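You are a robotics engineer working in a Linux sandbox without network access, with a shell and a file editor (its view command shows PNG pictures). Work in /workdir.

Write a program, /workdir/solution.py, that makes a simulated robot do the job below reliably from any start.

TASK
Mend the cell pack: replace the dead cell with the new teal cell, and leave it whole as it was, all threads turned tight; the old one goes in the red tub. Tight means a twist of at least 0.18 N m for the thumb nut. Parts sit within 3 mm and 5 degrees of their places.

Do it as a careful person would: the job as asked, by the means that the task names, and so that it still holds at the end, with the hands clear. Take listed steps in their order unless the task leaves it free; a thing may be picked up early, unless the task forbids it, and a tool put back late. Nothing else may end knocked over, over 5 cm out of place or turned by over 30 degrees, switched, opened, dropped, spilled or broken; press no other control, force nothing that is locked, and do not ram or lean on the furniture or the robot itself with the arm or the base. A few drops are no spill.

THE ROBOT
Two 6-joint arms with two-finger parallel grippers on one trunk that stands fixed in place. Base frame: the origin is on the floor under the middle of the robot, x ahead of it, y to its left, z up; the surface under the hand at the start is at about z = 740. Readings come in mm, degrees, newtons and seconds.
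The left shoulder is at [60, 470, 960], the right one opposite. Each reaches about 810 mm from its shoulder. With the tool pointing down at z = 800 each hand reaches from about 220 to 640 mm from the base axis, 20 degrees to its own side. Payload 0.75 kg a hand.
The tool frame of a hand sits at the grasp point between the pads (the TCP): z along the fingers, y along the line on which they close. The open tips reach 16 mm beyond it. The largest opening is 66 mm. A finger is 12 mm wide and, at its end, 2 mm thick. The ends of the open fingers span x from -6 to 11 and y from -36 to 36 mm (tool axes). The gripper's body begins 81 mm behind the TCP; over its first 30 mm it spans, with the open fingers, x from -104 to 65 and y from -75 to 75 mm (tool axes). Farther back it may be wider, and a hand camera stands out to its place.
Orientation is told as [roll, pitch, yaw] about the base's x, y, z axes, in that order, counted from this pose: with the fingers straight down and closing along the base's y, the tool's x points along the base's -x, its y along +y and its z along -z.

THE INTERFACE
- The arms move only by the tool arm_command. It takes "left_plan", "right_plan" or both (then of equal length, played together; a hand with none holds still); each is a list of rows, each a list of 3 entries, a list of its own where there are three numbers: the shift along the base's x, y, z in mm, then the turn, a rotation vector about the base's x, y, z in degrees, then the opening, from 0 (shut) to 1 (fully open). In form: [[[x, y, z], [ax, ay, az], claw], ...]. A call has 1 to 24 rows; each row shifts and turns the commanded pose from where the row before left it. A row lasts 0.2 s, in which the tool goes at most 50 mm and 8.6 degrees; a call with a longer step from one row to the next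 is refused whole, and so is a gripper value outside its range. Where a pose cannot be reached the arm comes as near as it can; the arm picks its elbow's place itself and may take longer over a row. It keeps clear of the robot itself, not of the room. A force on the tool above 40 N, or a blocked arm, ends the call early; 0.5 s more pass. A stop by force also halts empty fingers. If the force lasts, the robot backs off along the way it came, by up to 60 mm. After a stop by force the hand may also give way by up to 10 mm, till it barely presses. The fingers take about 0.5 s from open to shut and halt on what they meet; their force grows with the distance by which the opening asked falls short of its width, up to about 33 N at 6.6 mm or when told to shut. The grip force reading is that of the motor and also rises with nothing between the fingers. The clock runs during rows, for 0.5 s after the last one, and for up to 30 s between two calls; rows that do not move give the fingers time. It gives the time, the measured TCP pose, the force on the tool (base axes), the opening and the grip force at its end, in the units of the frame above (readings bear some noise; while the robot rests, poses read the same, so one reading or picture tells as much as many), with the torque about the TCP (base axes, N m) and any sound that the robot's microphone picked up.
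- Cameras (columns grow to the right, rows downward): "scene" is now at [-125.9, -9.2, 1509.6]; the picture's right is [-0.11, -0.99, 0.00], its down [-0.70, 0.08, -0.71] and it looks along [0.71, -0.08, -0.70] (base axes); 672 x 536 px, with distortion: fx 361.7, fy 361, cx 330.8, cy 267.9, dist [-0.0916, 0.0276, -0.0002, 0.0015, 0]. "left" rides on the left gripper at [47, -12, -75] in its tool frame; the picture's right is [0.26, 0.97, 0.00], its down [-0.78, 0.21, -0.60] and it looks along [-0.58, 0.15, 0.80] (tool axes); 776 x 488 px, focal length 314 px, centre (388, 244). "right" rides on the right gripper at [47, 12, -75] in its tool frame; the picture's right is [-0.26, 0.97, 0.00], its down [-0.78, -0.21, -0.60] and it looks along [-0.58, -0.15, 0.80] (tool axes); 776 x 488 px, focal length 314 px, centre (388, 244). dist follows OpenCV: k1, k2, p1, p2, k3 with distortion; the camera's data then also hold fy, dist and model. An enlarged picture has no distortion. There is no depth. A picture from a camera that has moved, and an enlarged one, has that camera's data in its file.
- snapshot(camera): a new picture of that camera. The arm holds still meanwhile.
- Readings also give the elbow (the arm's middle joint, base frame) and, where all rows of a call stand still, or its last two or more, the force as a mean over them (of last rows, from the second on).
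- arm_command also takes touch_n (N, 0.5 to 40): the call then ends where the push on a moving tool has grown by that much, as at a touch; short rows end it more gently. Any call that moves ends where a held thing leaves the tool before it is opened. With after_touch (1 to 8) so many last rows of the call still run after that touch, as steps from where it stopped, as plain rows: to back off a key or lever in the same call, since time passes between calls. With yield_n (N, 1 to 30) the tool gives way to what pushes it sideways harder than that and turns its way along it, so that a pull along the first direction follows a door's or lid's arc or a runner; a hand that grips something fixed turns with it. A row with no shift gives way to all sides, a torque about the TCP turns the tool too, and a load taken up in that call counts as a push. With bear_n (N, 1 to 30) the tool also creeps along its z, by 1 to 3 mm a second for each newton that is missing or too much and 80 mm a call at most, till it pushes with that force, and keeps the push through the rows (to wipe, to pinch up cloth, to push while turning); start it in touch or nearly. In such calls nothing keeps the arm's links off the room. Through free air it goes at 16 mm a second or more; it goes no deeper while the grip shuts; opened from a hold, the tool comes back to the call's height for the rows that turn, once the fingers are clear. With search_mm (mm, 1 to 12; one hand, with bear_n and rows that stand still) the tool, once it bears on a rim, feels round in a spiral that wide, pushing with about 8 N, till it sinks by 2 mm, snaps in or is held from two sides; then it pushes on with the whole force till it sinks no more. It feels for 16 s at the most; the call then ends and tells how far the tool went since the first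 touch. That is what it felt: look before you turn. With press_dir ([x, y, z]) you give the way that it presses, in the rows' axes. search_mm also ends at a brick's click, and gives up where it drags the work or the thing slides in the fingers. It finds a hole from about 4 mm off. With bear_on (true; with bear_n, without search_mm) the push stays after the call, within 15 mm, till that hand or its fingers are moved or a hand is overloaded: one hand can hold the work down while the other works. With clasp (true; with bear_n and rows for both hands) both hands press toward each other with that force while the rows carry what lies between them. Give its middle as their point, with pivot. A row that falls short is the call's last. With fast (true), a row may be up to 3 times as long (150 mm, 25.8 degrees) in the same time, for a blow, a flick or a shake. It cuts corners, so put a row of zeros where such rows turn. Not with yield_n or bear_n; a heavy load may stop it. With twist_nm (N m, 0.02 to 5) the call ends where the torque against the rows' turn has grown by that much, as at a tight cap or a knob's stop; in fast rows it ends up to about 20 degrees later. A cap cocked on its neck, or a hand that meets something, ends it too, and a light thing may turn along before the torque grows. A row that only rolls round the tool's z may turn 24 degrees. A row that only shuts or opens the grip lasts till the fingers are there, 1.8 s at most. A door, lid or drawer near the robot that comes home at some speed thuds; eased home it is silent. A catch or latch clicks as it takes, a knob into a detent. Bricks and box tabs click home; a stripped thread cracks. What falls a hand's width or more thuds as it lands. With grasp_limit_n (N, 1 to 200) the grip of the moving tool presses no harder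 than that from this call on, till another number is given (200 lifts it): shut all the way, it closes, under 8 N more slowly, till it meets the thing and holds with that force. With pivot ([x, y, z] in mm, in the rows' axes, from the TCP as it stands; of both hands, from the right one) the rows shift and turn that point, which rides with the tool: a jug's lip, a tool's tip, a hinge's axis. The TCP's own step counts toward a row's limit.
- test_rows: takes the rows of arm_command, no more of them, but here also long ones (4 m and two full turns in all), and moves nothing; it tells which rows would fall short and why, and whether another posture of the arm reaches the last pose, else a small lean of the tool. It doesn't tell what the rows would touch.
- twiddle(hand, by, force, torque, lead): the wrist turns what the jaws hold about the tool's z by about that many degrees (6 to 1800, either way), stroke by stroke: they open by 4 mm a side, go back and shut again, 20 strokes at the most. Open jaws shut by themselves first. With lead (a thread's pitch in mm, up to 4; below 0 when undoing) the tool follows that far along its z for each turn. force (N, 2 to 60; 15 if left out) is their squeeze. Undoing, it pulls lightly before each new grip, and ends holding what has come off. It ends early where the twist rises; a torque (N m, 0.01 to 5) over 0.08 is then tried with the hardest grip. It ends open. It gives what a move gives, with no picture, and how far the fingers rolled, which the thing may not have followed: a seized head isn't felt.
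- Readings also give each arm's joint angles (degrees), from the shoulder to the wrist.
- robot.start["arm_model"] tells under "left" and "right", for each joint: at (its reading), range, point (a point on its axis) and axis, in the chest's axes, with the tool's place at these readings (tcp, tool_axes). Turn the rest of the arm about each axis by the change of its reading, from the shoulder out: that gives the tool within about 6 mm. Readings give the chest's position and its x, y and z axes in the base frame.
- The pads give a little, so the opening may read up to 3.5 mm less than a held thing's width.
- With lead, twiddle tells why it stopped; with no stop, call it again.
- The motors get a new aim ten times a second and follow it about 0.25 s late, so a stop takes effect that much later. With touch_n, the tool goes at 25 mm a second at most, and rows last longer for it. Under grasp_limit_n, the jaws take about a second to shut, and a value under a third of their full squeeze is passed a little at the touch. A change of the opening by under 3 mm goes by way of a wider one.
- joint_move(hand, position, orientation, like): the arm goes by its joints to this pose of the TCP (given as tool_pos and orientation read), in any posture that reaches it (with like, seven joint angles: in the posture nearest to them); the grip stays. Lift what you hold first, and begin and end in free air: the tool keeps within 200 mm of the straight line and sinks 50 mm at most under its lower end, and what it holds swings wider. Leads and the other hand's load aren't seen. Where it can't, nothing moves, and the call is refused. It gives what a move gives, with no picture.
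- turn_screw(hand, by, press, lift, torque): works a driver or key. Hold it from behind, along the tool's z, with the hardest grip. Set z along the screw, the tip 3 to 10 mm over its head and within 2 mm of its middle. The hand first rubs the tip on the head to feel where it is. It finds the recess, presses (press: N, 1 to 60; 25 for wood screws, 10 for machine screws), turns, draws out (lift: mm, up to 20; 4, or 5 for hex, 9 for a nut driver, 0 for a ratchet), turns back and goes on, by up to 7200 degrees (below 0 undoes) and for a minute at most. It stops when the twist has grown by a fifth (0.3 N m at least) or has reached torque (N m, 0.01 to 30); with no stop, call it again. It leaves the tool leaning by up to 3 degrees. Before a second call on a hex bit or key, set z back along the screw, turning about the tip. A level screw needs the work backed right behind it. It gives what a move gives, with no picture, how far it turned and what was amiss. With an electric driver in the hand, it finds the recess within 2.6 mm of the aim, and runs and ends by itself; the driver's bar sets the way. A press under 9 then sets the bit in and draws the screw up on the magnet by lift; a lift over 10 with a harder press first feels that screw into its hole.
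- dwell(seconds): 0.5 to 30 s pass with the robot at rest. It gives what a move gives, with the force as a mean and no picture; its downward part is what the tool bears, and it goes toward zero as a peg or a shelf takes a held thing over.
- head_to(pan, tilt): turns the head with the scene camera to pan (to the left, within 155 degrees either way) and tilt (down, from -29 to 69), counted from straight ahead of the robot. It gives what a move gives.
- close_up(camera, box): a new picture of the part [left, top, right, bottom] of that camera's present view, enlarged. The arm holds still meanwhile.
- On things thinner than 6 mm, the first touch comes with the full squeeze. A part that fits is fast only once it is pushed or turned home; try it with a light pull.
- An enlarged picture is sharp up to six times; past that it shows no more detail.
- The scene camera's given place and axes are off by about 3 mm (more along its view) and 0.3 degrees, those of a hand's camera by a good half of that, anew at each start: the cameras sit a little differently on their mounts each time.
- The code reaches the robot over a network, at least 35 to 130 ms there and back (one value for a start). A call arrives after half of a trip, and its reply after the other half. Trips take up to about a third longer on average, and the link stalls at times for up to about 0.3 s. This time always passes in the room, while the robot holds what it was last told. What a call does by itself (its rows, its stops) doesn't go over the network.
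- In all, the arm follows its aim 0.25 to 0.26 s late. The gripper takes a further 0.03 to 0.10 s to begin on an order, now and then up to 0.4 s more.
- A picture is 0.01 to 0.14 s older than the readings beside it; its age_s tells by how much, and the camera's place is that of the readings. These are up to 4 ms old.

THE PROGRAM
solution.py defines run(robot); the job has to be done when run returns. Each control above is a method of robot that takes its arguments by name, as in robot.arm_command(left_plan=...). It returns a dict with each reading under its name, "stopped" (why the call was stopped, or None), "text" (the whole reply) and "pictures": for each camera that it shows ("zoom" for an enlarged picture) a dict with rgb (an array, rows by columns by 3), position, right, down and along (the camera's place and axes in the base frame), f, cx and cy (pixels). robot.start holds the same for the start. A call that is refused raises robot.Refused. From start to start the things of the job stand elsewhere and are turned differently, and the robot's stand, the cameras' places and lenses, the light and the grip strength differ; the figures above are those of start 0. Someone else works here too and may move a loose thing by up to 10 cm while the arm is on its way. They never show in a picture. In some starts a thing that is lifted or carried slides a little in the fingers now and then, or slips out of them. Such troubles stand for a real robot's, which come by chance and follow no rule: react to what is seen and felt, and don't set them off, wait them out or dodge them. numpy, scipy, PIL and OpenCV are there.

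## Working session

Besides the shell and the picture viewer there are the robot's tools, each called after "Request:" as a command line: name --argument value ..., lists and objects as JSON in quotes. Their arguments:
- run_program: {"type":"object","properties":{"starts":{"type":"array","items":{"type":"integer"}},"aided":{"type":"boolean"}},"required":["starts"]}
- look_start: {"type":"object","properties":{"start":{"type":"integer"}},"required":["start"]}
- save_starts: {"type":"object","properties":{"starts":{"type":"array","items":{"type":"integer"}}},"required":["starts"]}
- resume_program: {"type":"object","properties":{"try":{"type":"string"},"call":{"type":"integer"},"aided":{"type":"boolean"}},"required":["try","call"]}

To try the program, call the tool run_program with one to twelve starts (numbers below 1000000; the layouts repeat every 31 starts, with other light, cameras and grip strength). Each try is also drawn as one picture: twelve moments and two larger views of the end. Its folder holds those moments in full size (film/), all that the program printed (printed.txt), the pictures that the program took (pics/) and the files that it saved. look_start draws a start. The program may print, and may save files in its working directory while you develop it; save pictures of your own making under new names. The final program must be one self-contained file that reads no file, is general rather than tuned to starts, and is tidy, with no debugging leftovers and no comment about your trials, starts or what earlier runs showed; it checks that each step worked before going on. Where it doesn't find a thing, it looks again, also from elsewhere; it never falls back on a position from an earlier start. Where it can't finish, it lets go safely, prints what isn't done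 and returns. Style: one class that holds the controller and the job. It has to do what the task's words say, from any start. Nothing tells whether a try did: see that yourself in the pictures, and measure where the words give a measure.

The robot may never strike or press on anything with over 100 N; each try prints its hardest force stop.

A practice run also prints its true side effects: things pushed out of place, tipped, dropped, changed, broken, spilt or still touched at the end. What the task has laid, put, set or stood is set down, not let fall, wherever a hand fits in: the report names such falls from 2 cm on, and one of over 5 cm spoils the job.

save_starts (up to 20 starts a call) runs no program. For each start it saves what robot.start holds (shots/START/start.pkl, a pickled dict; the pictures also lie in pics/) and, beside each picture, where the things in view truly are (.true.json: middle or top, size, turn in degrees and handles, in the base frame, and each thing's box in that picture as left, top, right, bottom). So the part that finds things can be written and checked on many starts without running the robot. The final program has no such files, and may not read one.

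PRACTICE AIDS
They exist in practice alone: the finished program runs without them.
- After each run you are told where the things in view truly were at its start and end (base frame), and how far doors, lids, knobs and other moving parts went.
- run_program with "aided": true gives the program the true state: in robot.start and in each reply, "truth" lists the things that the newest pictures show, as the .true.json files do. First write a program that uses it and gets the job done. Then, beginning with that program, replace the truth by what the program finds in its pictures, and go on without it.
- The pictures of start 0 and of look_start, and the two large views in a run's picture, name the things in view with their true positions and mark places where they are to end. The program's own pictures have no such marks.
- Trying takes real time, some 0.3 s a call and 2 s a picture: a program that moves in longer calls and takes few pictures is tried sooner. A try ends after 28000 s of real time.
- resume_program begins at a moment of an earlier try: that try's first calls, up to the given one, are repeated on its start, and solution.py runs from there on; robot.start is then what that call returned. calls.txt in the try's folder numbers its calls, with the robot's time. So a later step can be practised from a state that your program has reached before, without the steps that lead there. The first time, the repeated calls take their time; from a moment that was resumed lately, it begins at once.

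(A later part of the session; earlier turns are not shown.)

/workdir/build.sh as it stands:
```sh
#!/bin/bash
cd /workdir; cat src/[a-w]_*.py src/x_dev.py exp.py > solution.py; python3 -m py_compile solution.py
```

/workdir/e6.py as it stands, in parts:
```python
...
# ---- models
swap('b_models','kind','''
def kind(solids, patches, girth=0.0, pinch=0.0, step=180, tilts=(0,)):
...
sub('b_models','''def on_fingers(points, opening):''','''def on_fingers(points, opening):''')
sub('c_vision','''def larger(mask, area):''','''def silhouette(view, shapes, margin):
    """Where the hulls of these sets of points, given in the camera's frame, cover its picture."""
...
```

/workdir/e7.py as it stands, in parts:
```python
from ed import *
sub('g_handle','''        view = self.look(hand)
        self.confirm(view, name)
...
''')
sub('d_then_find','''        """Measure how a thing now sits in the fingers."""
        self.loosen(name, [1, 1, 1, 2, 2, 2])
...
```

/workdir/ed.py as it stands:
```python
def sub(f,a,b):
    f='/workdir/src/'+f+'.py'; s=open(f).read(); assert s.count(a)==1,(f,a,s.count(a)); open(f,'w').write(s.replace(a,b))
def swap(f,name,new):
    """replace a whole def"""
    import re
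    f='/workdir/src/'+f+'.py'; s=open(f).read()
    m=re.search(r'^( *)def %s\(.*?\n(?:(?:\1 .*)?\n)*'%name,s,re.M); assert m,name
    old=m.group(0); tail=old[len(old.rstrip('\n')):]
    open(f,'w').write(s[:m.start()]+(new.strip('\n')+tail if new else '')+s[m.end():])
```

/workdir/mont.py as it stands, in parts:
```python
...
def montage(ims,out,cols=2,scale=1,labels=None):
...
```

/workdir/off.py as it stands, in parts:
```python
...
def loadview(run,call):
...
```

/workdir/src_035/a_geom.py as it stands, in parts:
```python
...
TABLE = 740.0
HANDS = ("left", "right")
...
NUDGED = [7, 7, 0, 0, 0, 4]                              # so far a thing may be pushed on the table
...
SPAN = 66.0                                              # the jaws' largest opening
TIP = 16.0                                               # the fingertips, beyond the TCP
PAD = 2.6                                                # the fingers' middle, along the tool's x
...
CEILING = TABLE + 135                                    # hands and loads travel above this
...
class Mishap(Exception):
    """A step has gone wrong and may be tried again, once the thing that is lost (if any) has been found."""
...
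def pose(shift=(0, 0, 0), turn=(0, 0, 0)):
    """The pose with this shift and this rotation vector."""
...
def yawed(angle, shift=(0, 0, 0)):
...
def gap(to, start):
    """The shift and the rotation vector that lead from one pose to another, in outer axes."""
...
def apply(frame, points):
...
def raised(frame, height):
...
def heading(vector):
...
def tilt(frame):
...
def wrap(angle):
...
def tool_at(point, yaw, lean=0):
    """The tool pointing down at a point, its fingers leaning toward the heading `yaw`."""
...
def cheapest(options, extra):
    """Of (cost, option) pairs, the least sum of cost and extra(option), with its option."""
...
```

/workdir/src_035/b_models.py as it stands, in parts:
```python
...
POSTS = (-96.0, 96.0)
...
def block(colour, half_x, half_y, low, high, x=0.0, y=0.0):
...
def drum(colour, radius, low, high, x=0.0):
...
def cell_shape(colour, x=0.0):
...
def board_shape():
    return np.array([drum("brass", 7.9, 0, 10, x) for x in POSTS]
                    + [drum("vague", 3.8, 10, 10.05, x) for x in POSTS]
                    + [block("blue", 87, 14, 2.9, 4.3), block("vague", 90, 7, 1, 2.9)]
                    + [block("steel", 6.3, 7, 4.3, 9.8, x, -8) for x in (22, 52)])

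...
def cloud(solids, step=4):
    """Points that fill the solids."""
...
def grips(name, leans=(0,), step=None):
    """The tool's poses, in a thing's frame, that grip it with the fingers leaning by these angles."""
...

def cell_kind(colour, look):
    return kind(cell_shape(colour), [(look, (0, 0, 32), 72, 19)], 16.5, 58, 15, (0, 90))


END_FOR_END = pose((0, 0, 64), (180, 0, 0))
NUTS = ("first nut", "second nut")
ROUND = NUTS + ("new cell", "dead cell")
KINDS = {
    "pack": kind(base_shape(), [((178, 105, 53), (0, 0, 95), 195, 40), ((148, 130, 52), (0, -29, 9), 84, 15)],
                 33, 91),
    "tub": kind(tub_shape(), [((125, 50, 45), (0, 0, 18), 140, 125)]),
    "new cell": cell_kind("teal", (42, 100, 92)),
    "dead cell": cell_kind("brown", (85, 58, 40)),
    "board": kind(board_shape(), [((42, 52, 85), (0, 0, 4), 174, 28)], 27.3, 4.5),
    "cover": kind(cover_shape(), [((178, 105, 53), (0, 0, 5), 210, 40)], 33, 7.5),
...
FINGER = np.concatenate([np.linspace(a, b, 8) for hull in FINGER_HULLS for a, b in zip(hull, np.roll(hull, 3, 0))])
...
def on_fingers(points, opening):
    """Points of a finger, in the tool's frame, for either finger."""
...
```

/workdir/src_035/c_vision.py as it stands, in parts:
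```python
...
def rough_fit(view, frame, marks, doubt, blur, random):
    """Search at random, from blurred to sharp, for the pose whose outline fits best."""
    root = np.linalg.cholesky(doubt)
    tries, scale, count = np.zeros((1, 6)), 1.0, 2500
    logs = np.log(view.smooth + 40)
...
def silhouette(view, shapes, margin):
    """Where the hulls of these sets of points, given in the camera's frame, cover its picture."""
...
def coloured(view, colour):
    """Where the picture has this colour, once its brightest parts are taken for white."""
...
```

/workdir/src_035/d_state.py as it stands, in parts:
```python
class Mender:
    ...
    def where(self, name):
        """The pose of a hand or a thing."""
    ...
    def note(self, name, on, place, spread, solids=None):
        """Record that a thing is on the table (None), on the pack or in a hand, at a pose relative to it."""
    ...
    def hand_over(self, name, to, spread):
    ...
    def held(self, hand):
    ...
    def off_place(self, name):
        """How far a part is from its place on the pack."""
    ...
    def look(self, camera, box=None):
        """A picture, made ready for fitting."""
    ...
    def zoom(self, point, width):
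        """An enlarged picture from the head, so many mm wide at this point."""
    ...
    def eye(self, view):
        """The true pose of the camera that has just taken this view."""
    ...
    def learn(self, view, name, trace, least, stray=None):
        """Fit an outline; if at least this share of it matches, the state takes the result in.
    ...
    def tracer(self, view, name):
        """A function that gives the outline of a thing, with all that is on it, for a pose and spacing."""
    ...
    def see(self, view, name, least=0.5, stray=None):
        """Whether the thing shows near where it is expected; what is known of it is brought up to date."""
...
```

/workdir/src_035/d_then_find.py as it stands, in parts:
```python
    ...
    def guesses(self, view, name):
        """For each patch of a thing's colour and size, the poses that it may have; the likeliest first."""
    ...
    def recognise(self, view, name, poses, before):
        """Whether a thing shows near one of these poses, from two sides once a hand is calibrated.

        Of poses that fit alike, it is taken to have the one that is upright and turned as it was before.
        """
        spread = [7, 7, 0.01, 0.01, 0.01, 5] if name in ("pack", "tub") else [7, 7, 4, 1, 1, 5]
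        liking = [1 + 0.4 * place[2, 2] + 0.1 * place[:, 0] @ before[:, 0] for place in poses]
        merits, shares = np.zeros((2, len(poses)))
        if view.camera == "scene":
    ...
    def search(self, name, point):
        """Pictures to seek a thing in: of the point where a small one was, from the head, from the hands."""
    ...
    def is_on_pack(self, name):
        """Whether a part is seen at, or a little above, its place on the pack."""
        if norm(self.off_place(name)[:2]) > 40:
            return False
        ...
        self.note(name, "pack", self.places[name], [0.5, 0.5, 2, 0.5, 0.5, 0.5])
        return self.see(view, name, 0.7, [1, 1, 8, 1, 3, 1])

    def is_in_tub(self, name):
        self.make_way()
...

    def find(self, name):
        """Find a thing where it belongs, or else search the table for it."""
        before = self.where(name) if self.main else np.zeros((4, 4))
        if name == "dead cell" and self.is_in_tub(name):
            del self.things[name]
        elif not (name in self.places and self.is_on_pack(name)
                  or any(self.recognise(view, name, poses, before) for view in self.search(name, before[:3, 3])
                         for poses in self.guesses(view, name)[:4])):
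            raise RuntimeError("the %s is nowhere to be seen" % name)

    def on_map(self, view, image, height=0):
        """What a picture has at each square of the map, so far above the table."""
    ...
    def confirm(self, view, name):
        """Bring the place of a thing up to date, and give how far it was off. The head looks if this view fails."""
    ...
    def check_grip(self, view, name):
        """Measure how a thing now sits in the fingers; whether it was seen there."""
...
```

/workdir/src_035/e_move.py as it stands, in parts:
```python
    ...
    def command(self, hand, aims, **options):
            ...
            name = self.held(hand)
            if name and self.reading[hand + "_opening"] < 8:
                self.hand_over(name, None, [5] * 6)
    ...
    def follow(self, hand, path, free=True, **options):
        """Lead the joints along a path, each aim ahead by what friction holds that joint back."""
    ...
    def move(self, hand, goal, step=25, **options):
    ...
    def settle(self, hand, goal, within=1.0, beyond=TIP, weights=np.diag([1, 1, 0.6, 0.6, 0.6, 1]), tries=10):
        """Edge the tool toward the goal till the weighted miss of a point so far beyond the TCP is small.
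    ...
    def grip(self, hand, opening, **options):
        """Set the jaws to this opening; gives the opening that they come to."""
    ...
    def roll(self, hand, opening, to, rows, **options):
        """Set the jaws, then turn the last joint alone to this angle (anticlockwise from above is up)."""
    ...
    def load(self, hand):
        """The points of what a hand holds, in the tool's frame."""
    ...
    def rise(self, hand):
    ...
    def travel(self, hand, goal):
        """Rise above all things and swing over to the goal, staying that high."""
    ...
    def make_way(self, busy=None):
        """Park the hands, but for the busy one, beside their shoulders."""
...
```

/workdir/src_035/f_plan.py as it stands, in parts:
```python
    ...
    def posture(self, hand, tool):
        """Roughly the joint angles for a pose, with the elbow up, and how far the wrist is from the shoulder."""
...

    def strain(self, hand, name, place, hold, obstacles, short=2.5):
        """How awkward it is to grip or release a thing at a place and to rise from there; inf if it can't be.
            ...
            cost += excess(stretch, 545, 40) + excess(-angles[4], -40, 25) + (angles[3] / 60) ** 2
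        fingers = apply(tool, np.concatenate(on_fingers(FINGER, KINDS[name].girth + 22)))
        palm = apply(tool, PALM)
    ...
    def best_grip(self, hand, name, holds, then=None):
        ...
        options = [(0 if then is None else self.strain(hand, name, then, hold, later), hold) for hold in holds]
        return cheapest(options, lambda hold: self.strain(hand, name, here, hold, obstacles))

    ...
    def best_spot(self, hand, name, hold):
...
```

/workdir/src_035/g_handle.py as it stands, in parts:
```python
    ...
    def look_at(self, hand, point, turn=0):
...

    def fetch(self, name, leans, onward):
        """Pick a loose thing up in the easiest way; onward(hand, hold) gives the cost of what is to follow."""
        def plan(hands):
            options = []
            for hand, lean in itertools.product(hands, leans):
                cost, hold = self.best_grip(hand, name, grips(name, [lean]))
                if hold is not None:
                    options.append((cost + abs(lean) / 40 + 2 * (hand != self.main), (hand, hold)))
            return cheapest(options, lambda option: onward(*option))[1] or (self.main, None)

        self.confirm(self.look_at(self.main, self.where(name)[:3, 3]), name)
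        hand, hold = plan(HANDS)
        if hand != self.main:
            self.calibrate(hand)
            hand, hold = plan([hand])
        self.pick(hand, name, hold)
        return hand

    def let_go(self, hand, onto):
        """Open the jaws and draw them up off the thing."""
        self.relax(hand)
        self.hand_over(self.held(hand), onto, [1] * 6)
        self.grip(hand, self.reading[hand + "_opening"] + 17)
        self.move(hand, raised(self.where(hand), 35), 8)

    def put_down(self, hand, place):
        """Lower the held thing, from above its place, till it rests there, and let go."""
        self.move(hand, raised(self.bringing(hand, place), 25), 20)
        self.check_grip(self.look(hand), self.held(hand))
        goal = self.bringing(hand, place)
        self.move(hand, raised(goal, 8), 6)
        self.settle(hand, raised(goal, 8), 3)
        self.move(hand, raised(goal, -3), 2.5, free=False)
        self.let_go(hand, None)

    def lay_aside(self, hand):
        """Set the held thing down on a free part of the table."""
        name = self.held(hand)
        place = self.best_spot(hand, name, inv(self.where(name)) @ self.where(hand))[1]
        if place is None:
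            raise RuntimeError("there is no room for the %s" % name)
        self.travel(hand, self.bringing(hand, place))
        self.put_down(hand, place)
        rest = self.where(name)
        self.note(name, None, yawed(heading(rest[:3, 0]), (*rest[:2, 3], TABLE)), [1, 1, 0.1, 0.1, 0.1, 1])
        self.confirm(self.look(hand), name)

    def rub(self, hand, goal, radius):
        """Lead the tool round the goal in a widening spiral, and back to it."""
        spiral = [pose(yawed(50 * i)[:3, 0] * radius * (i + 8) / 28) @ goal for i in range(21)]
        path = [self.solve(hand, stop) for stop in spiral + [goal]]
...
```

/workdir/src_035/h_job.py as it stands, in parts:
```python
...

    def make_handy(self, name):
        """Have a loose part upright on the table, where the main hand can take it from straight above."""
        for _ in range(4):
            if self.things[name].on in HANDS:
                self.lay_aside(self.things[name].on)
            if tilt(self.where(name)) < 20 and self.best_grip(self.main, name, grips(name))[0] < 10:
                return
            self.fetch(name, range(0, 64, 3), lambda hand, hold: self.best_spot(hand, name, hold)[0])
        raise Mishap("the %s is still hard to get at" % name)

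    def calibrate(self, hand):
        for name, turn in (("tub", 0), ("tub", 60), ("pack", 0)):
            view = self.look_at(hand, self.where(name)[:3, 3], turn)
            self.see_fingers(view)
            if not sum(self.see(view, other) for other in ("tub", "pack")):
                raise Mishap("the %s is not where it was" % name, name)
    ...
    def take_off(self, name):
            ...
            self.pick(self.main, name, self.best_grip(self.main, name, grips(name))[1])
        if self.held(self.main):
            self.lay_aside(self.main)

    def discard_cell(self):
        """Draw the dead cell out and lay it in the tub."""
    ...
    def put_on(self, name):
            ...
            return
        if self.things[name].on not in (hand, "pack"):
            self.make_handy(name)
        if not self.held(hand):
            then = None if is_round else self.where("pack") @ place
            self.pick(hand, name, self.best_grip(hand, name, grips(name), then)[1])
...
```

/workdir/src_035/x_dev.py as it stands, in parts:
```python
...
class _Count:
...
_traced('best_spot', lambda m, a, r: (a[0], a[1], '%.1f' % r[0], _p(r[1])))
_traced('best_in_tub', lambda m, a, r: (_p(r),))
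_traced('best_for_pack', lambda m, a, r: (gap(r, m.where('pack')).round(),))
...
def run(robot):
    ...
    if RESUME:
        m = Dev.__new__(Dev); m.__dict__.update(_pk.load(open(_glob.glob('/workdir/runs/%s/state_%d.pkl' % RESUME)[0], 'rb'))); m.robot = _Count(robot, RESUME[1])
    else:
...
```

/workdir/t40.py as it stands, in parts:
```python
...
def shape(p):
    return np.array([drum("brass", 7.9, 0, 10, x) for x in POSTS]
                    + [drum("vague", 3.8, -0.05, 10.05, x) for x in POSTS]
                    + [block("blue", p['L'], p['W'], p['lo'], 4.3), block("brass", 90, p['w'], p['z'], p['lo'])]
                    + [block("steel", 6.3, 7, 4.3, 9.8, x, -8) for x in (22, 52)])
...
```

View /tmp/a.png

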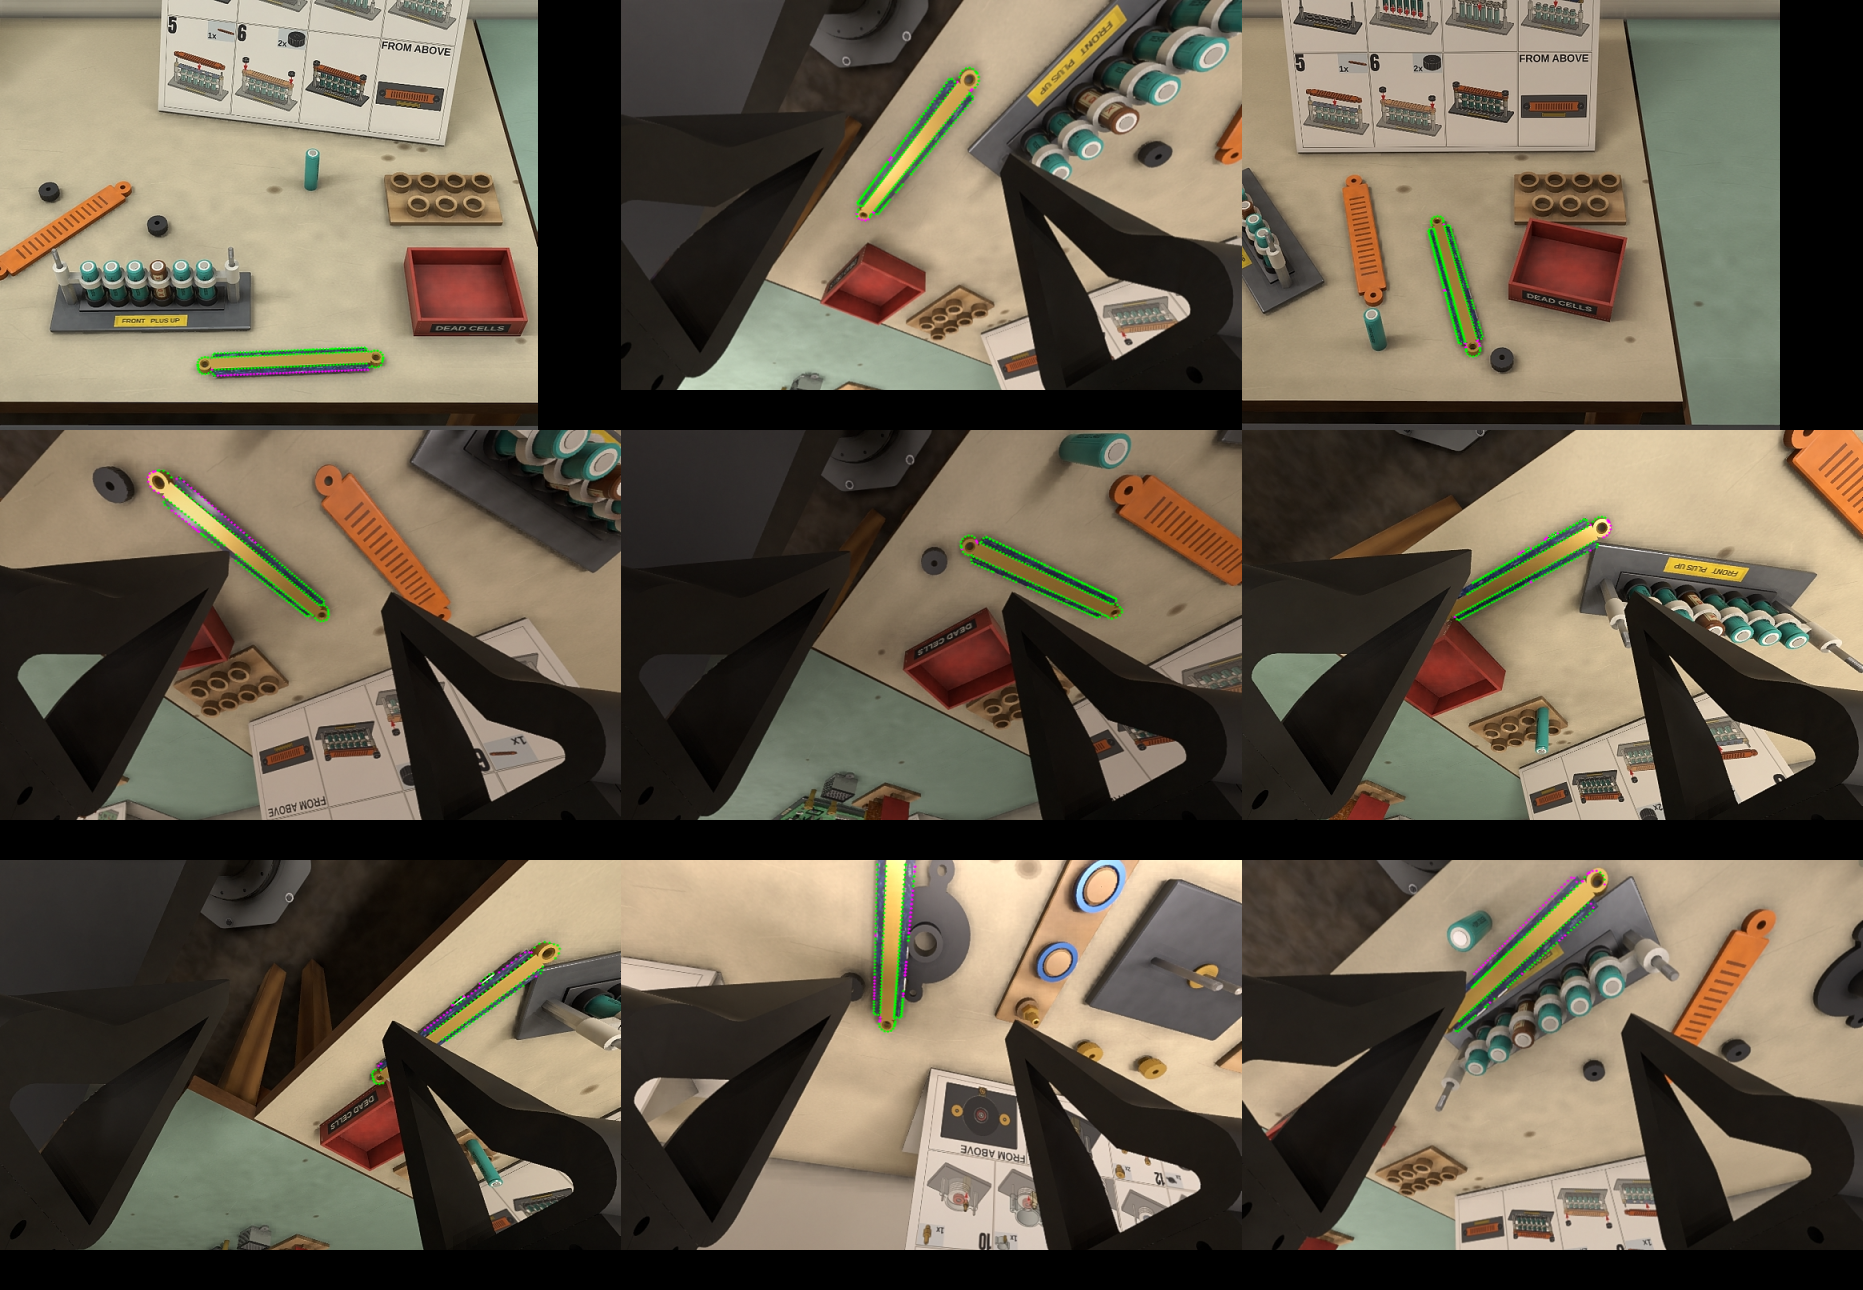

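```bash
cd /workdir && cat > e8.py <<'E'
from ed import *
sub('b_models','''                    + [drum("vague", 3.8, 10, 10.05, x) for x in POSTS]
                    + [block("blue", 87, 14, 2.9, 4.3), block("vague", 90, 7, 1, 2.9)]''',
'''                    + [drum("vague", 3.8, -0.05, 10.05, x) for x in POSTS]
                    + [block("blue", 87, 14, 2.8, 4.3), block("brass", 87, 7, 0, 2.8), block("vague", 90, 6.9, 1, 2.9)]''')
swap('b_models','kind','''
def kind(solids, patches, girth=0.0, pinch=0.0, step=180, falls=()):
    """A kind of thing: the patches that give it away (colour, middle, length, width), its width in the jaws,
    which close at a height and at every step round it, and the turns with which it may lie after a fall."""
    points = cloud(solids)
    rests = [pose()] + [pose(turn=turn) for turn in falls]
    return SimpleNamespace(solids=solids, points=points, patches=patches, girth=girth, pinch=pinch, step=step,
                           rests=[raised(rest, -apply(rest, points)[:, 2].min()) for rest in rests])
''')
sub('b_models','''def cell_kind(colour, look):
    return kind(cell_shape(colour), [(look, (0, 0, 32), 72, 19)], 16.5, 58, 15, (0, 90))
''','''def any_grips(name, lean):
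    """The same, with the grips that take a long part off its middle or from below."""
    shifts = [pose((x, 0, 0)) @ face for x in (0, -37, 37, -74, 74) for face in (pose(), FACE_DOWN)]
    return [shift @ grip for shift in (shifts if name in LONG else shifts[:1]) for grip in grips(name, [lean])]


def cell_kind(colour, look):
    return kind(cell_shape(colour), [(look, (0, 0, 32), 72, 19)], 16.5, 58, 15, [(0, 90, 0)])
''')
sub('b_models','''NUTS = ("first nut", "second nut")
''','''FACE_DOWN = pose((0, 0, 10), (180, 0, 0))
LONG = ("cover", "board")
NUTS = ("first nut", "second nut")
''')
sub('b_models','''[((42, 52, 85), (0, 0, 4), 174, 28)], 27.3, 4.5),''','''[((42, 52, 85), (0, 0, 4), 174, 28), ((170, 145, 75), (0, 0, 0), 206, 16)],
                  27.3, 4.5, falls=[(roll, 0, 0) for roll in (-22, 22, 158, 202, 180)]),''')
sub('c_vision','''    root = np.linalg.cholesky(doubt)
''','''    variances, axes = np.linalg.eigh(doubt)
    root = axes * np.sqrt(np.abs(variances))
''')
swap('d_then_find','is_in_tub','''
    def tub_is_filled(self):
        """Whether something yellower than the tub shows within its rim, to the head or else to the hand."""
        def shows(view):
            if not self.see(view, "tub", stray=NUDGED):
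                return False
            rim = apply(inv(self.eye(view)) @ self.where("tub"), cloud([block("red", 57, 47, 34, 34)], 300))
            _, green, blue = np.log(cv2.GaussianBlur(view.smooth, (0, 0), 2)[silhouette(view, [rim], 0)] + 10).T
            return np.mean(green - blue > np.median(green - blue) + 0.18) > 0.01

        self.make_way()
        point = self.where("tub")[:3, 3]
        return shows(self.zoom(point, 330)) or shows(self.look_at(self.main, point))
''')
swap('d_then_find','find','''
    def find(self, name):
        """Find a thing where it belongs, or else search the table for it."""
        before = self.where(name) if self.main else np.zeros((4, 4))
        if name == "dead cell" and self.tub_is_filled():
            del self.things[name]
        elif not (name in self.places and self.is_on_pack(name)
                  or any(self.recognise(view, name, poses, before) for view in self.search(name, before[:3, 3])
                         for poses in self.guesses(view, name)[:4])):
            raise RuntimeError("the %s is nowhere to be seen" % name)
''')
sub('e_move','''            if name and self.reading[hand + "_opening"] < 8:''','''            if name and (self.reading[hand + "_opening"] < 2 or "left the tool" in (stopped or "")):''')
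E
python3 e8.py; grep -n "is_in_tub" src/*.py; cat > t41.py <<'E'
from off import *
import time
# hypotheses in single views
ims=[];L=[]
for r,s,c in ((35,201,206),(35,202,275),(35,107,410),(35,208,434),(35,208,452),(32,208,262),(32,201,204),(32,201,229),(32,201,197),(32,210,325),(32,210,328)):
    m,v=loadview((r,s),c); t=[t for t in m.tr if t['name']=='charge board'][0]
    G=m.guesses(v,'board'); print(r,s,c,v.camera,t['centre'],t['yaw'],t['tilt'],[g[0][:2,3].round().tolist() for g in G])
    G=[g for g in G if norm(g[0][:2,3]-t['centre'][:2])<50]
    if not G: continue
    t0=time.time(); o=[]
    for p in G[0]:
        m.note('board',None,p,[7,7,4,2,2,5]); res=m.learn(v,'board',m.tracer(v,'board'),np.inf); o.append('%.0f/%.2f'%(res.merit,res.share))
    print('   ',*o,'%.1fs'%(time.time()-t0))
E
python3 t41.py
```

```text
35 201 206 scene [294.0, -23.0, 745.0] -87.0 180 [[294.0, -24.0]]
    28/0.46 30/0.48 95/0.74 22/0.42 21/0.39 94/0.76 59/0.49 60/0.65 67/0.66 63/0.50 151/0.81 154/0.84 6.8s
35 202 275 scene [402.0, 68.0, 745.0] -164.0 180 [[405.0, 70.0]]
    92/0.75 99/0.79 97/0.79 28/0.48 35/0.53 92/0.75 173/0.93 116/0.74 112/0.73 172/0.93 213/0.97 222/0.97 5.7s
35 107 410 scene [519.0, 436.0, 750.0] 7.0 177 [[532.0, 441.0]]
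    16/0.47 24/0.57 5/0.28 28/0.59 20/0.51 7/0.35 31/0.67 43/0.61 41/0.59 35/0.70 55/0.63 58/0.67 1.5s
35 208 434 scene [421.0, 80.0, 747.0] 90.0 172 [[427.0, 79.0]]
    13/0.45 11/0.39 45/0.71 12/0.40 10/0.39 42/0.68 144/0.93 41/0.73 40/0.67 148/0.91 36/0.68 39/0.73 2.7s
35 208 452 left [421.0, 80.0, 747.0] 90.0 172 [[297.0, -101.0], [426.0, 122.0]]
    6/0.26 6/0.23 25/0.50 4/0.21 5/0.26 26/0.50 21/0.36 20/0.44 30/0.53 18/0.33 63/0.64 54/0.58 6.9s
32 208 262 scene [425.0, 283.0, 747.0] -138.0 175 []
32 201 204 scene [332.0, 134.0, 752.0] -82.0 156 []
32 201 229 right [332.0, 134.0, 752.0] -82.0 156 [[331.0, 173.0], [607.0, 640.0]]
    8/0.42 5/0.35 11/0.33 5/0.36 10/0.50 17/0.40 58/0.60 24/0.46 23/0.46 57/0.60 37/0.50 36/0.49 6.3s
32 201 197 left [332.0, 134.0, 752.0] -82.0 156 [[330.0, 145.0]]
    42/0.62 38/0.63 80/0.74 16/0.53 21/0.59 99/0.85 171/0.94 87/0.71 43/0.52 177/0.94 50/0.52 41/0.50 4.3s
32 210 325 scene [414.0, 247.0, 747.0] -48.0 20 [[418.0, 248.0]]
    44/0.55 68/0.66 59/0.56 31/0.41 27/0.38 86/0.69 32/0.34 22/0.37 26/0.39 29/0.34 22/0.31 20/0.31 6.2s
32 210 328 left [414.0, 247.0, 747.0] -48.0 20 [[409.0, 258.0]]
    22/0.53 37/0.70 22/0.47 33/0.56 18/0.44 41/0.68 22/0.39 10/0.25 22/0.48 11/0.29 26/0.39 23/0.38 6.0s
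```

```bash
cd /workdir && cat > t42.py <<'E'
from off import *
import time
ims=[];L=[]
for r,s,c in ((35,107,410),(35,208,452),(32,208,262),(32,201,201),(32,201,204),(32,201,229),(35,202,286),(32,210,324),(32,210,328)):
    m,v=loadview((r,s),c)
    im=v.rgb//2
    for col,k in (((42,52,85),(0,80,255)),((165,143,72),(255,200,0)),((240,245,165),(255,0,255))): im[coloured(v,col)]=k
    ims.append(im);L.append('%d %d %d'%(r,s,c))
montage(ims,'/tmp/a.png',3,.75,L)
E
python3 t42.py
```

```text
(no output)
```

View /tmp/a.png

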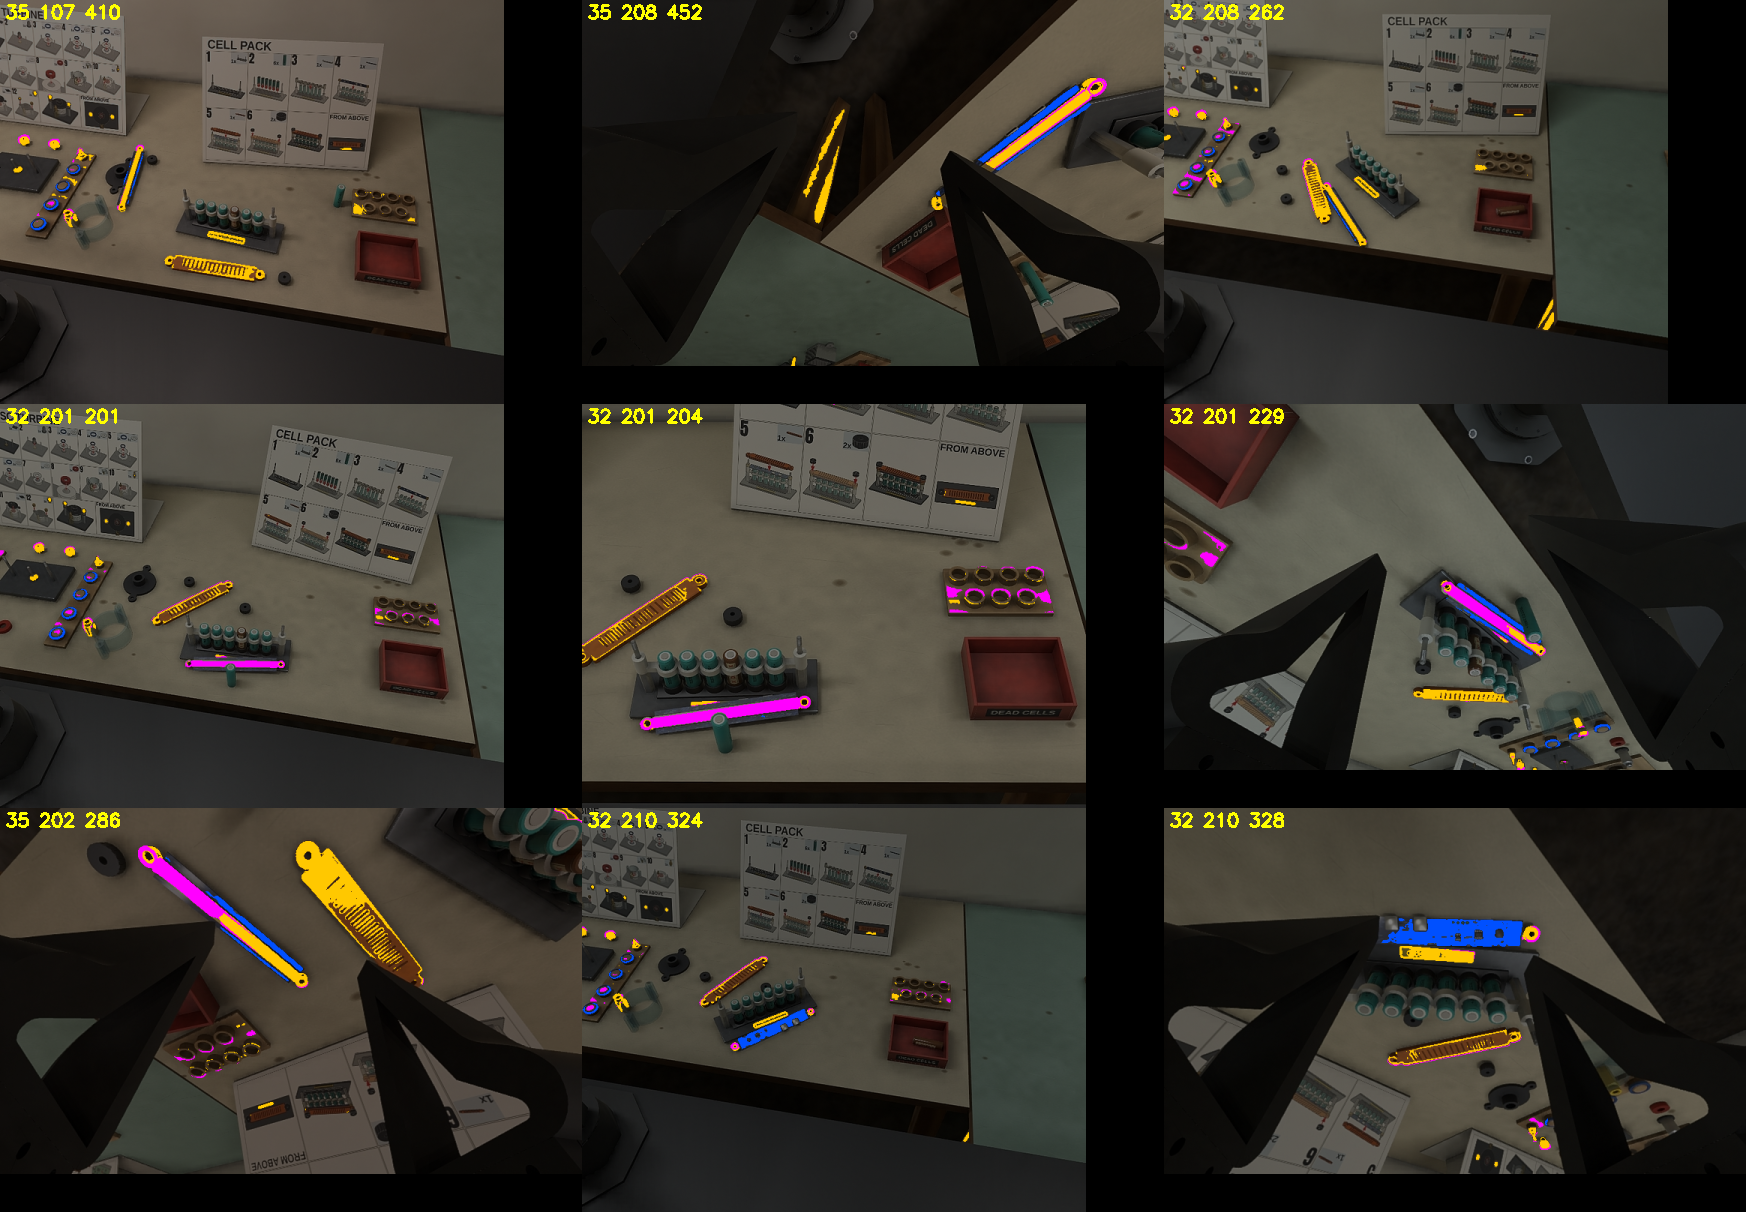

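```bash
cd /workdir && cat > e9.py <<'E'
from ed import *
sub('b_models','''[((42, 52, 85), (0, 0, 4), 174, 28), ((170, 145, 75), (0, 0, 0), 206, 16)],
                  27.3''','''[((42, 52, 85), (0, 0, 4), 174, 28), ((165, 152, 72), (0, 0, 0), 206, 16),
                                  ((235, 238, 150), (0, 0, 0), 206, 16)],
                  27.3''')
sub('d_then_find','''        spread = [7, 7, 0.01, 0.01, 0.01, 5] if name in ("pack", "tub") else [7, 7, 4, 1, 1, 5]
        liking = [1 + 0.4 * place[2, 2] + 0.1 * place[:, 0] @ before[:, 0] for place in poses]
''','''        slant = 3 if name in LONG else 1
        spread = [7, 7, 0.01, 0.01, 0.01, 5] if name in ("pack", "tub") else [7, 7, 4, slant, slant, 5]
        liking = [1 + 0.4 * abs(place[2, 2]) ** 5 + 0.1 * place[:, 0] @ before[:, 0] for place in poses]
''')
sub('d_then_find','the one that is upright and turned','the one that is level and turned')
sub('d_then_find','''        if norm(self.off_place(name)[:2]) > 40:''','''        if norm(self.off_place(name)[:2]) > (90 if name in LONG else 40):''')
sub('d_then_find','''        return self.see(view, name, 0.7, [1, 1, 8, 1, 3, 1])''','''        return self.see(view, name, 0.7, [6, 6, 8, 4, 4, 4] if name in LONG else [1, 1, 8, 1, 3, 1])''')
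sub('f_plan','''    def strain(self, hand, name, place, hold, obstacles, short=2.5):''','''    def strain(self, hand, name, place, hold, obstacles, short=2.5, shut=False):''')
sub('f_plan','''on_fingers(FINGER, KINDS[name].girth + 22)''','''on_fingers(FINGER, 0 if shut else KINDS[name].girth + 22)''')
sub('f_plan','''        return cheapest(options, lambda hold: self.strain(hand, name, here, hold, obstacles))''',
'''        return cheapest(options, lambda hold: self.strain(hand, name, here, hold, obstacles) + off_middle(hold) / 40)''')
sub('b_models','''def any_grips(''','''def off_middle(hold):
    """How far from a thing's upright axis the fingers pinch it."""
    return norm(apply(hold, (0, 0, 10))[:2])


def any_grips(''')
swap('g_handle','fetch','''
    def fetch(self, name, leans, onward):
        """Pick a loose thing up in the easiest way; onward(hand, hold) gives the cost of what is to follow."""
        def plan(hands):
            options = []
            for hand, lean in itertools.product(hands, leans):
                cost, hold = self.best_grip(hand, name, any_grips(name, lean))
                if hold is not None:
                    options.append((cost + abs(lean) / 40 + 2 * (hand != self.main), (hand, hold)))
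            return cheapest(options, lambda option: onward(*option))[1] or (self.main, None)

        self.confirm(self.look_at(self.main, self.where(name)[:3, 3]), name)
        hand, hold = plan(HANDS)
        if hand != self.main:
            self.calibrate(hand)
            hand, hold = plan([hand])
        if hold is None and "cell" not in name:
            self.drag_clear(self.main, name)
        self.pick(hand, name, hold)

    def drag_clear(self, hand, name):
        """Press the shut fingertips on a flat part and draw it away from the pack, to the nearest free table."""
        here, room, obstacles = self.where(name), self.room(name), self.obstacles(name)
        away = self.where("pack")[:3, 1] * np.sign(self.off_place(name)[1])
        shifts = np.mgrid[-120:121:10, -120:121:10, :1].reshape(3, -1).T
        shifts = shifts[(shifts @ away >= 0) & (norm(shifts, axis=1) > 15)]
        margins = np.minimum(room(shifts[:, None] + apply(here, KINDS[name].points[::7])), 20).mean(1)
        shift = shifts[np.argmax(margins - norm(shifts, axis=1) / 12)]
        tools = [pose(apply(here, (0, 0, 2 if name == "board" else KINDS[name].points[:, 2].max())),
                      lean * np.cross((0, 0, 1), away)) @ tool_at((0, 0, 0), heading(away) + turn) @ pose((-PAD, 0, -TIP))
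                 for lean in (0, 15, 30) for turn in range(0, 360, 30)]
        hold = cheapest([(0, inv(here) @ tool) for tool in tools],
                        lambda hold: self.strain(hand, name, here, hold, obstacles, 8, shut=True))[1]
        self.hover(hand, name, hold)
        self.grip(hand, 0)
        touch = self.where(name) @ hold
        self.descend(hand, raised(touch, 6))
        self.move(hand, [raised(touch, -4), pose(shift) @ raised(touch, TABLE - touch[2, 3] + 10)], 3, free=False)
        self.rise(hand)

    def turn_over(self, hand):
        """Pass the board, held face down, to the other hand, which rolls it over by its end and gives it back."""
        name, helper = "board", HANDS[hand == "left"]
        obstacles = self.obstacles(name)
        across = heading(self.arms[helper].shoulder - self.arms[hand].shoulder)
        slope = yawed(across, (430, 0, CEILING + 80)) @ pose(turn=(0, -45, 0))
        hold = inv(self.where(name)) @ self.where(hand)
        place = min((slope @ yawed(turn) @ FACE_DOWN for turn in (0, 180)), key=lambda option: (
            self.strain(hand, name, option, hold, obstacles) + (inv(slope) @ option @ hold)[0, 3] / 10))
        self.travel(hand, place @ hold)
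        self.check_grip(self.look(hand), name)
        self.move(hand, self.bringing(hand, place))
        ends = [inv(place) @ slope @ tool_at((82, 0, 8), 180, 90) @ yawed(turn) @ pose((-PAD, 0, 0)) for turn in (-90, 90)]
        end = min(ends, key=lambda option: abs(self.posture(helper, place @ option)[0][5]))
        self.grip(helper, 50)
        self.travel(helper, place @ end @ pose((0, 0, -80)))
        self.take_over(helper, name, end, 6)
        angle = self.arms[helper].angles[5] * self.arms[helper].sense
        self.roll(helper, 0, angle - 180 * np.sign(angle), 24)
        for distance in (55, 45):
            hold = min(grips(name), key=lambda grip: norm(gap(self.where(name) @ grip, self.where(hand))[3:]))
            self.move(hand, self.where(name) @ hold @ pose((0, 0, -distance)))
            self.check_grip(self.look(hand), name)
        self.take_over(hand, name, hold, KINDS[name].girth)
        self.make_way(hand)

    def take_over(self, hand, name, hold, width):
        """Grip a thing, where it is so wide, in the other hand, which then lets go and backs off."""
        other = self.things[name].on
        self.move(hand, self.where(name) @ hold, 8)
        self.settle(hand, self.where(name) @ hold, 1.5)
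        if abs(self.grip(hand, 0) - width) > 4:
            raise Mishap("the jaws have missed the %s" % name)
        self.hand_over(name, hand, [6, 6, 6, 4, 4, 4])
        self.grip(other, SPAN)
        self.move(other, self.where(other) @ pose((0, 0, -65)), 10)
''')
swap('g_handle','lay_aside','''
    def lay_aside(self, hand):
        """Set the held thing down, right side up, on a free part of the table."""
        name = self.held(hand)
        if name == "board" and tilt(inv(self.where(name)) @ self.where(hand)) < 60:
            self.turn_over(hand)
        place = self.best_spot(hand, name, inv(self.where(name)) @ self.where(hand))[1]
        if place is None:
            raise RuntimeError("there is no room for the %s" % name)
        self.travel(hand, self.bringing(hand, place))
        self.put_down(hand, place)
        rest = self.where(name)
        self.note(name, None, yawed(heading(rest[:3, 0]), (*rest[:2, 3], TABLE)), [1, 1, 0.1, 0.1, 0.1, 1])
        self.confirm(self.look(hand), name)
''')
swap('h_job','make_handy','''
    def make_handy(self, name):
        """Have a loose part upright on the table, where the main hand can take it from straight above."""
        def onward(hand, hold):
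            return 0 if tilt(self.where(name)) > 120 else self.best_spot(hand, name, hold)[0]

        for _ in range(4):
            if self.things[name].on in HANDS:
                self.lay_aside(self.things[name].on)
            level = tilt(self.where(name)) < 10 and self.where(name)[2, 3] < TABLE + 20
            if level and self.best_grip(self.main, name, grips(name))[0] < 10:
                return
            self.fetch(name, range(0, 64, 3), onward)
        raise Mishap("the %s is still hard to get at" % name)
''')
sub('h_job','''        if self.held(self.main):
            self.lay_aside(self.main)

''','''        self.make_handy(name)

''')
sub('h_job','''        if self.things[name].on not in (hand, "pack"):
            self.make_handy(name)
''','''        hold = inv(self.where(name)) @ self.where(hand)
        if self.things[name].on != "pack" and not (self.held(hand) and tilt(hold) > 165 and off_middle(hold) < 20):
            self.make_handy(name)
''')
E
python3 e9.py; grep -n "fetch(" src/*.py; cat > exp.py <<'E'
RESUME=('032_start208',247)
def experiment(m):
    v=_pk.load(open('/workdir/runs/032_start208/views/0256.pkl','rb'))[2]; m.__dict__.update(v); m.robot.n=256
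    print(m.held('left'))
E
./lg 32_208 | sed -n '/MARK 10/,$p' | head -24; tail -40 runs/032_start208/calls.txt | head -12 | cut -c1-150
```

```text
src/g_handle.py:65:    def fetch(self, name, leans, onward):
src/h_job.py:72:            self.fetch(name, range(0, 64, 3), onward)
src/h_job.py:129:            self.fetch(name, (0, 30, 60, 90, -90), lambda *_: 0)
MARK 10 fit the board 247 t 573.3
 fit 251 left board 52 0.65 [-0.4 -0.4 -0. -0. 0. 0.]
 fit 253 left board 57 0.53 [0.3 0.2 0. 0. 0. -0.1]
 settle 254 0 [0.1 0.4 -1.4] [0.1 0.4 -1.4 -0.1 -0. 0.3]
 descend 254 left [441. 263. 756.] yaw 45 lean 0 [30. 36. 100. -4. 45. 74.] 0.0s
 fit 256 left board 73 0.58 [0.4 -1.4 1.6 0.3 1.2 0.5]
 seize 256 27.2 32.4 2.7s
 ! 257 arm_command None ['heard: thud']
the board has slipped from the fingers; trying again
 ! FOUND board (None, [-32.0, 91.0, 139.0], 1) true [([-28.0, 118.0, 7.0], 175)]
Traceback (most recent call last):
 File "solution.py", line 1770, in run
 try: experiment(m)
 ~~~~~~~~~~^^^
 File "solution.py", line 1801, in experiment
 job(m)
 ~~~^^^
 File "solution.py", line 1763, in job
 if first <= i < last: m.mark_step(i, text); m.persist(*step)
 ~~~~~~~~~^^^^^^^
 File "solution.py", line 1618, in persist
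 self.recover(mishap)
 ~~~~~~~~~~~~^^^^^^^^
 File "solution.py", line 1631, in recover
252 583.0 s arm_command
253 583.1 s snapshot
254 585.8 s arm_command
255 587.0 s arm_command
256 587.0 s snapshot
257 590.8 s arm_command
258 592.0 s arm_command
259 595.9 s arm_command
260 596.9 s head_to
261 597.0 s snapshot
262 597.1 s close_up
263 598.4 s head_to
```

```bash
cd /workdir && python3 - <<'E'
from ed import *
sub('x_dev','''m.__dict__.update(_pk.load(open(_glob.glob('/workdir/runs/%s/state_%d.pkl' % RESUME)[0], 'rb'))); m.robot = _Count(robot, RESUME[1])''',
'''d = '/workdir/runs/' + RESUME[0]
        n = min((int(f.split('_')[-1][:-4]) for f in _glob.glob(d + '/state_*.pkl')), key=lambda n: abs(n - RESUME[1]))
        m.__dict__.update(_pk.load(open(d + '/state_%d.pkl' % n, 'rb'))); m.robot = _Count(robot, RESUME[1])
        if n != RESUME[1]: m.__dict__.update(_pk.load(open(d + '/views/%04d.pkl' % RESUME[1], 'rb'))[2])
        for k, t in m.things.items():
            if k in KINDS: t.solids = KINDS[k].solids''')
sub('x_dev','''_traced('best_in_tub',''','''_traced('take_over', lambda m, a, r: (a[0], m.reading[a[0] + '_opening'], m.arms[a[0]].angles.round()))
_traced('drag_clear', lambda m, a, r: (_inpack(m, a[0]), _p(m.where(a[0]))))
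_traced('best_in_tub',''')
E
cat > exp_found.py <<'E'
def _found():
    find=Dev.find
    def g(self,name):
        try: return find(self,name)
        finally:
            k={'new cell':'teal cell','board':'charge board','cover':'pack cover'}.get(name,'thumb nut' if name in NUTS else name); P=inv(self.where('pack'))
            tr=[(apply(P,t['centre']).round().astype(int).tolist(),round(wrap(t['yaw']-heading(self.where('pack')[:3,0]))),round(t.get('tilt') or 0)) for t in self.robot.truth or [] if t['name']==k]
            if self.main: print('  ! FOUND',self.robot.n,name,name in self.things and (self.things[name].on,apply(P@self.where(name),(0,0,5)).round().astype(int).tolist(),round(heading((P@self.where(name))[:3,0])),round(tilt(self.where(name)))),'true',[t for t in tr if k!='teal cell' or abs(t[0][2]-45)>2 or abs(t[0][1])>3])
    Dev.find=g
_found()
E
cat exp_found.py > exp.py; cat >> exp.py <<'E'
RESUME=('035_start202',272)
def experiment(m):
    m.grip('left',66,grasp_limit_n=200)
    m.persist(m.make_handy,'board',mishap=Mishap('x','board')); m.truth('charge board')
E
./build.sh
```

```text
(no output)
```

Request:
resume_program --try "035_start202" --call 272 --aided true

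```text
start 202: the program ran to its end; ended at 667 s after 51 calls; force stops 0; side effects: none; picture: runs/036_start202/film.png
truly, at the start (base frame, mm): cell pack base middle [472.0, 326.0, 794.0], turned -145.0 degrees; teal cell middle [525.0, 363.0, 785.0], turned -145.0 degrees; teal cell middle [504.0, 348.0, 785.0], turned -145.0 degrees; teal cell middle [483.0, 333.0, 785.0], turned -145.0 degrees; teal cell middle [317.0, 151.0, 772.0], turned -109.0 degrees; teal cell middle [440.0, 303.0, 785.0], turned -145.0 degrees; teal cell middle [419.0, 288.0, 785.0], turned -145.0 degrees; cell spacer middle [472.0, 326.0, 805.0], turned -145.0 degrees; charge board middle [472.0, 326.0, 823.0], turned -145.0 degrees; pack cover middle [472.0, 326.0, 832.0], turned -145.0 degrees; thumb nut middle [551.0, 381.0, 844.0], turned -145.0 degrees; thumb nut middle [394.0, 270.0, 844.0], turned -145.0 degrees; dead cell middle [462.0, 318.0, 785.0], turned -145.0 degrees; red tub top [414.0, -71.0, 744.0], turned -105.0 degrees; reject tub middle [414.0, -71.0, 757.0], turned -105.0 degrees; turbine casing middle [362.0, 575.0, 762.0], turned 180.0 degrees
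truly, at the end (base frame, mm): cell pack base middle [473.0, 326.0, 794.0], turned -145.0 degrees; teal cell middle [504.0, 349.0, 785.0], turned -145.0 degrees; teal cell middle [483.0, 334.0, 785.0], turned -145.0 degrees; teal cell middle [317.0, 151.0, 772.0], turned -109.0 degrees; teal cell middle [441.0, 303.0, 785.0], turned -145.0 degrees; teal cell middle [420.0, 288.0, 785.0], turned -145.0 degrees; cell spacer middle [473.0, 326.0, 805.0], turned -145.0 degrees; charge board middle [397.0, 84.0, 745.0], turned -164.0 degrees; pack cover middle [472.0, 188.0, 744.0], turned -165.0 degrees; thumb nut middle [458.0, 489.0, 747.0], turned 175.0 degrees; thumb nut middle [293.0, 9.0, 747.0], turned 139.0 degrees; dead cell middle [462.0, 319.0, 785.0], turned -145.0 degrees; red tub top [414.0, -71.0, 744.0], turned -105.0 degrees; reject tub middle [414.0, -71.0, 757.0], turned -105.0 degrees; cell holder middle [537.0, -78.0, 750.0], turned -90.0 degrees; leaflet middle [721.0, 92.0, 873.0], turned -89.0 degrees
```

```bash
cd /workdir && ./lg 36 | grep -v "fit 27[0-9]\|fit 28[0-1]" | cut -c1-150
```

```text
 find 279 board (None, '[400. 69. 750.] yaw 16 lean 0') 13.6s
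 ! FOUND 279 board (None, [208, 169, 5], -20, 180) true [([207, 171, 5], -20, 180)]
 fit 284 left board 203 0.98 [-0. 0.6 -0.2 0.2 0. -0.]
 fit 286 left board 333 0.94 [-0. 0.5 0.4 0.4 -0.2 -0.]
 settle 287 3 [-0.5 -1.3 -1.8] [-0.6 0.2 -1.9 0. -0.1 0.2]
 descend 290 left [401. 69. 756.] yaw 16 lean 1 [49. 50. 70. 1. 60. 66.] 0.1s
 fit 292 left board 347 0.88 [0.1 0.1 0.1 1.9 -0.1 -0.1]
 seize 292 27.0 32.4 2.5s
 fit 294 left board 421 0.97 [0.1 0.1 0.1 0.7 0. -0.]
 fit 296 left board 353 0.90 [0.5 0. -0.1 0.5 -0.2 0.1]
 settle 300 0 [-0.8 1.1 -0.1] [-0.8 1.1 -0.1 0.3 0. 0.1]
 take_over 303 right 7.7 [36. 22. 79. 43. 56. 19.] 0.1s
 roll 304 [252.8 288.8 275.1] J6 -160 Mz -0.01 o 7.7 0.0s
 fit 306 left board 54 0.62 [-1.1 10.2 -9.4 -1.6 2.4 4.3]
 fit 308 left board 126 0.77 [-0.3 -0.2 0.3 0.1 0.4 0.]
 settle 309 0 [0.7 0.4 0.7] [0.7 0.4 0.7 -0.3 0. 0.3]
 take_over 312 left 27.1 [41. 29. 80. 52. 45. -73.] 0.1s
 best_spot 314 left board 1.5 [395. 85. 740.] yaw -165 lean 0 0.4s
 fit 317 left board 159 0.83 [0.4 0.3 0.4 -0.3 -0. 0.]
 settle 318 0 [0.8 -0.3 1.9] [0.8 -0.3 1.9 0. -0.3 -0.]
 fit 323 left board 138 0.84 [0.1 0.1 -0.1 0. -0. -0.3]
 truth charge board [397.0, 84.0, 745.0] -164.0 0 [740.0, 750.0]
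MARK end 323 t 667.1
cpu 27.392033029
```

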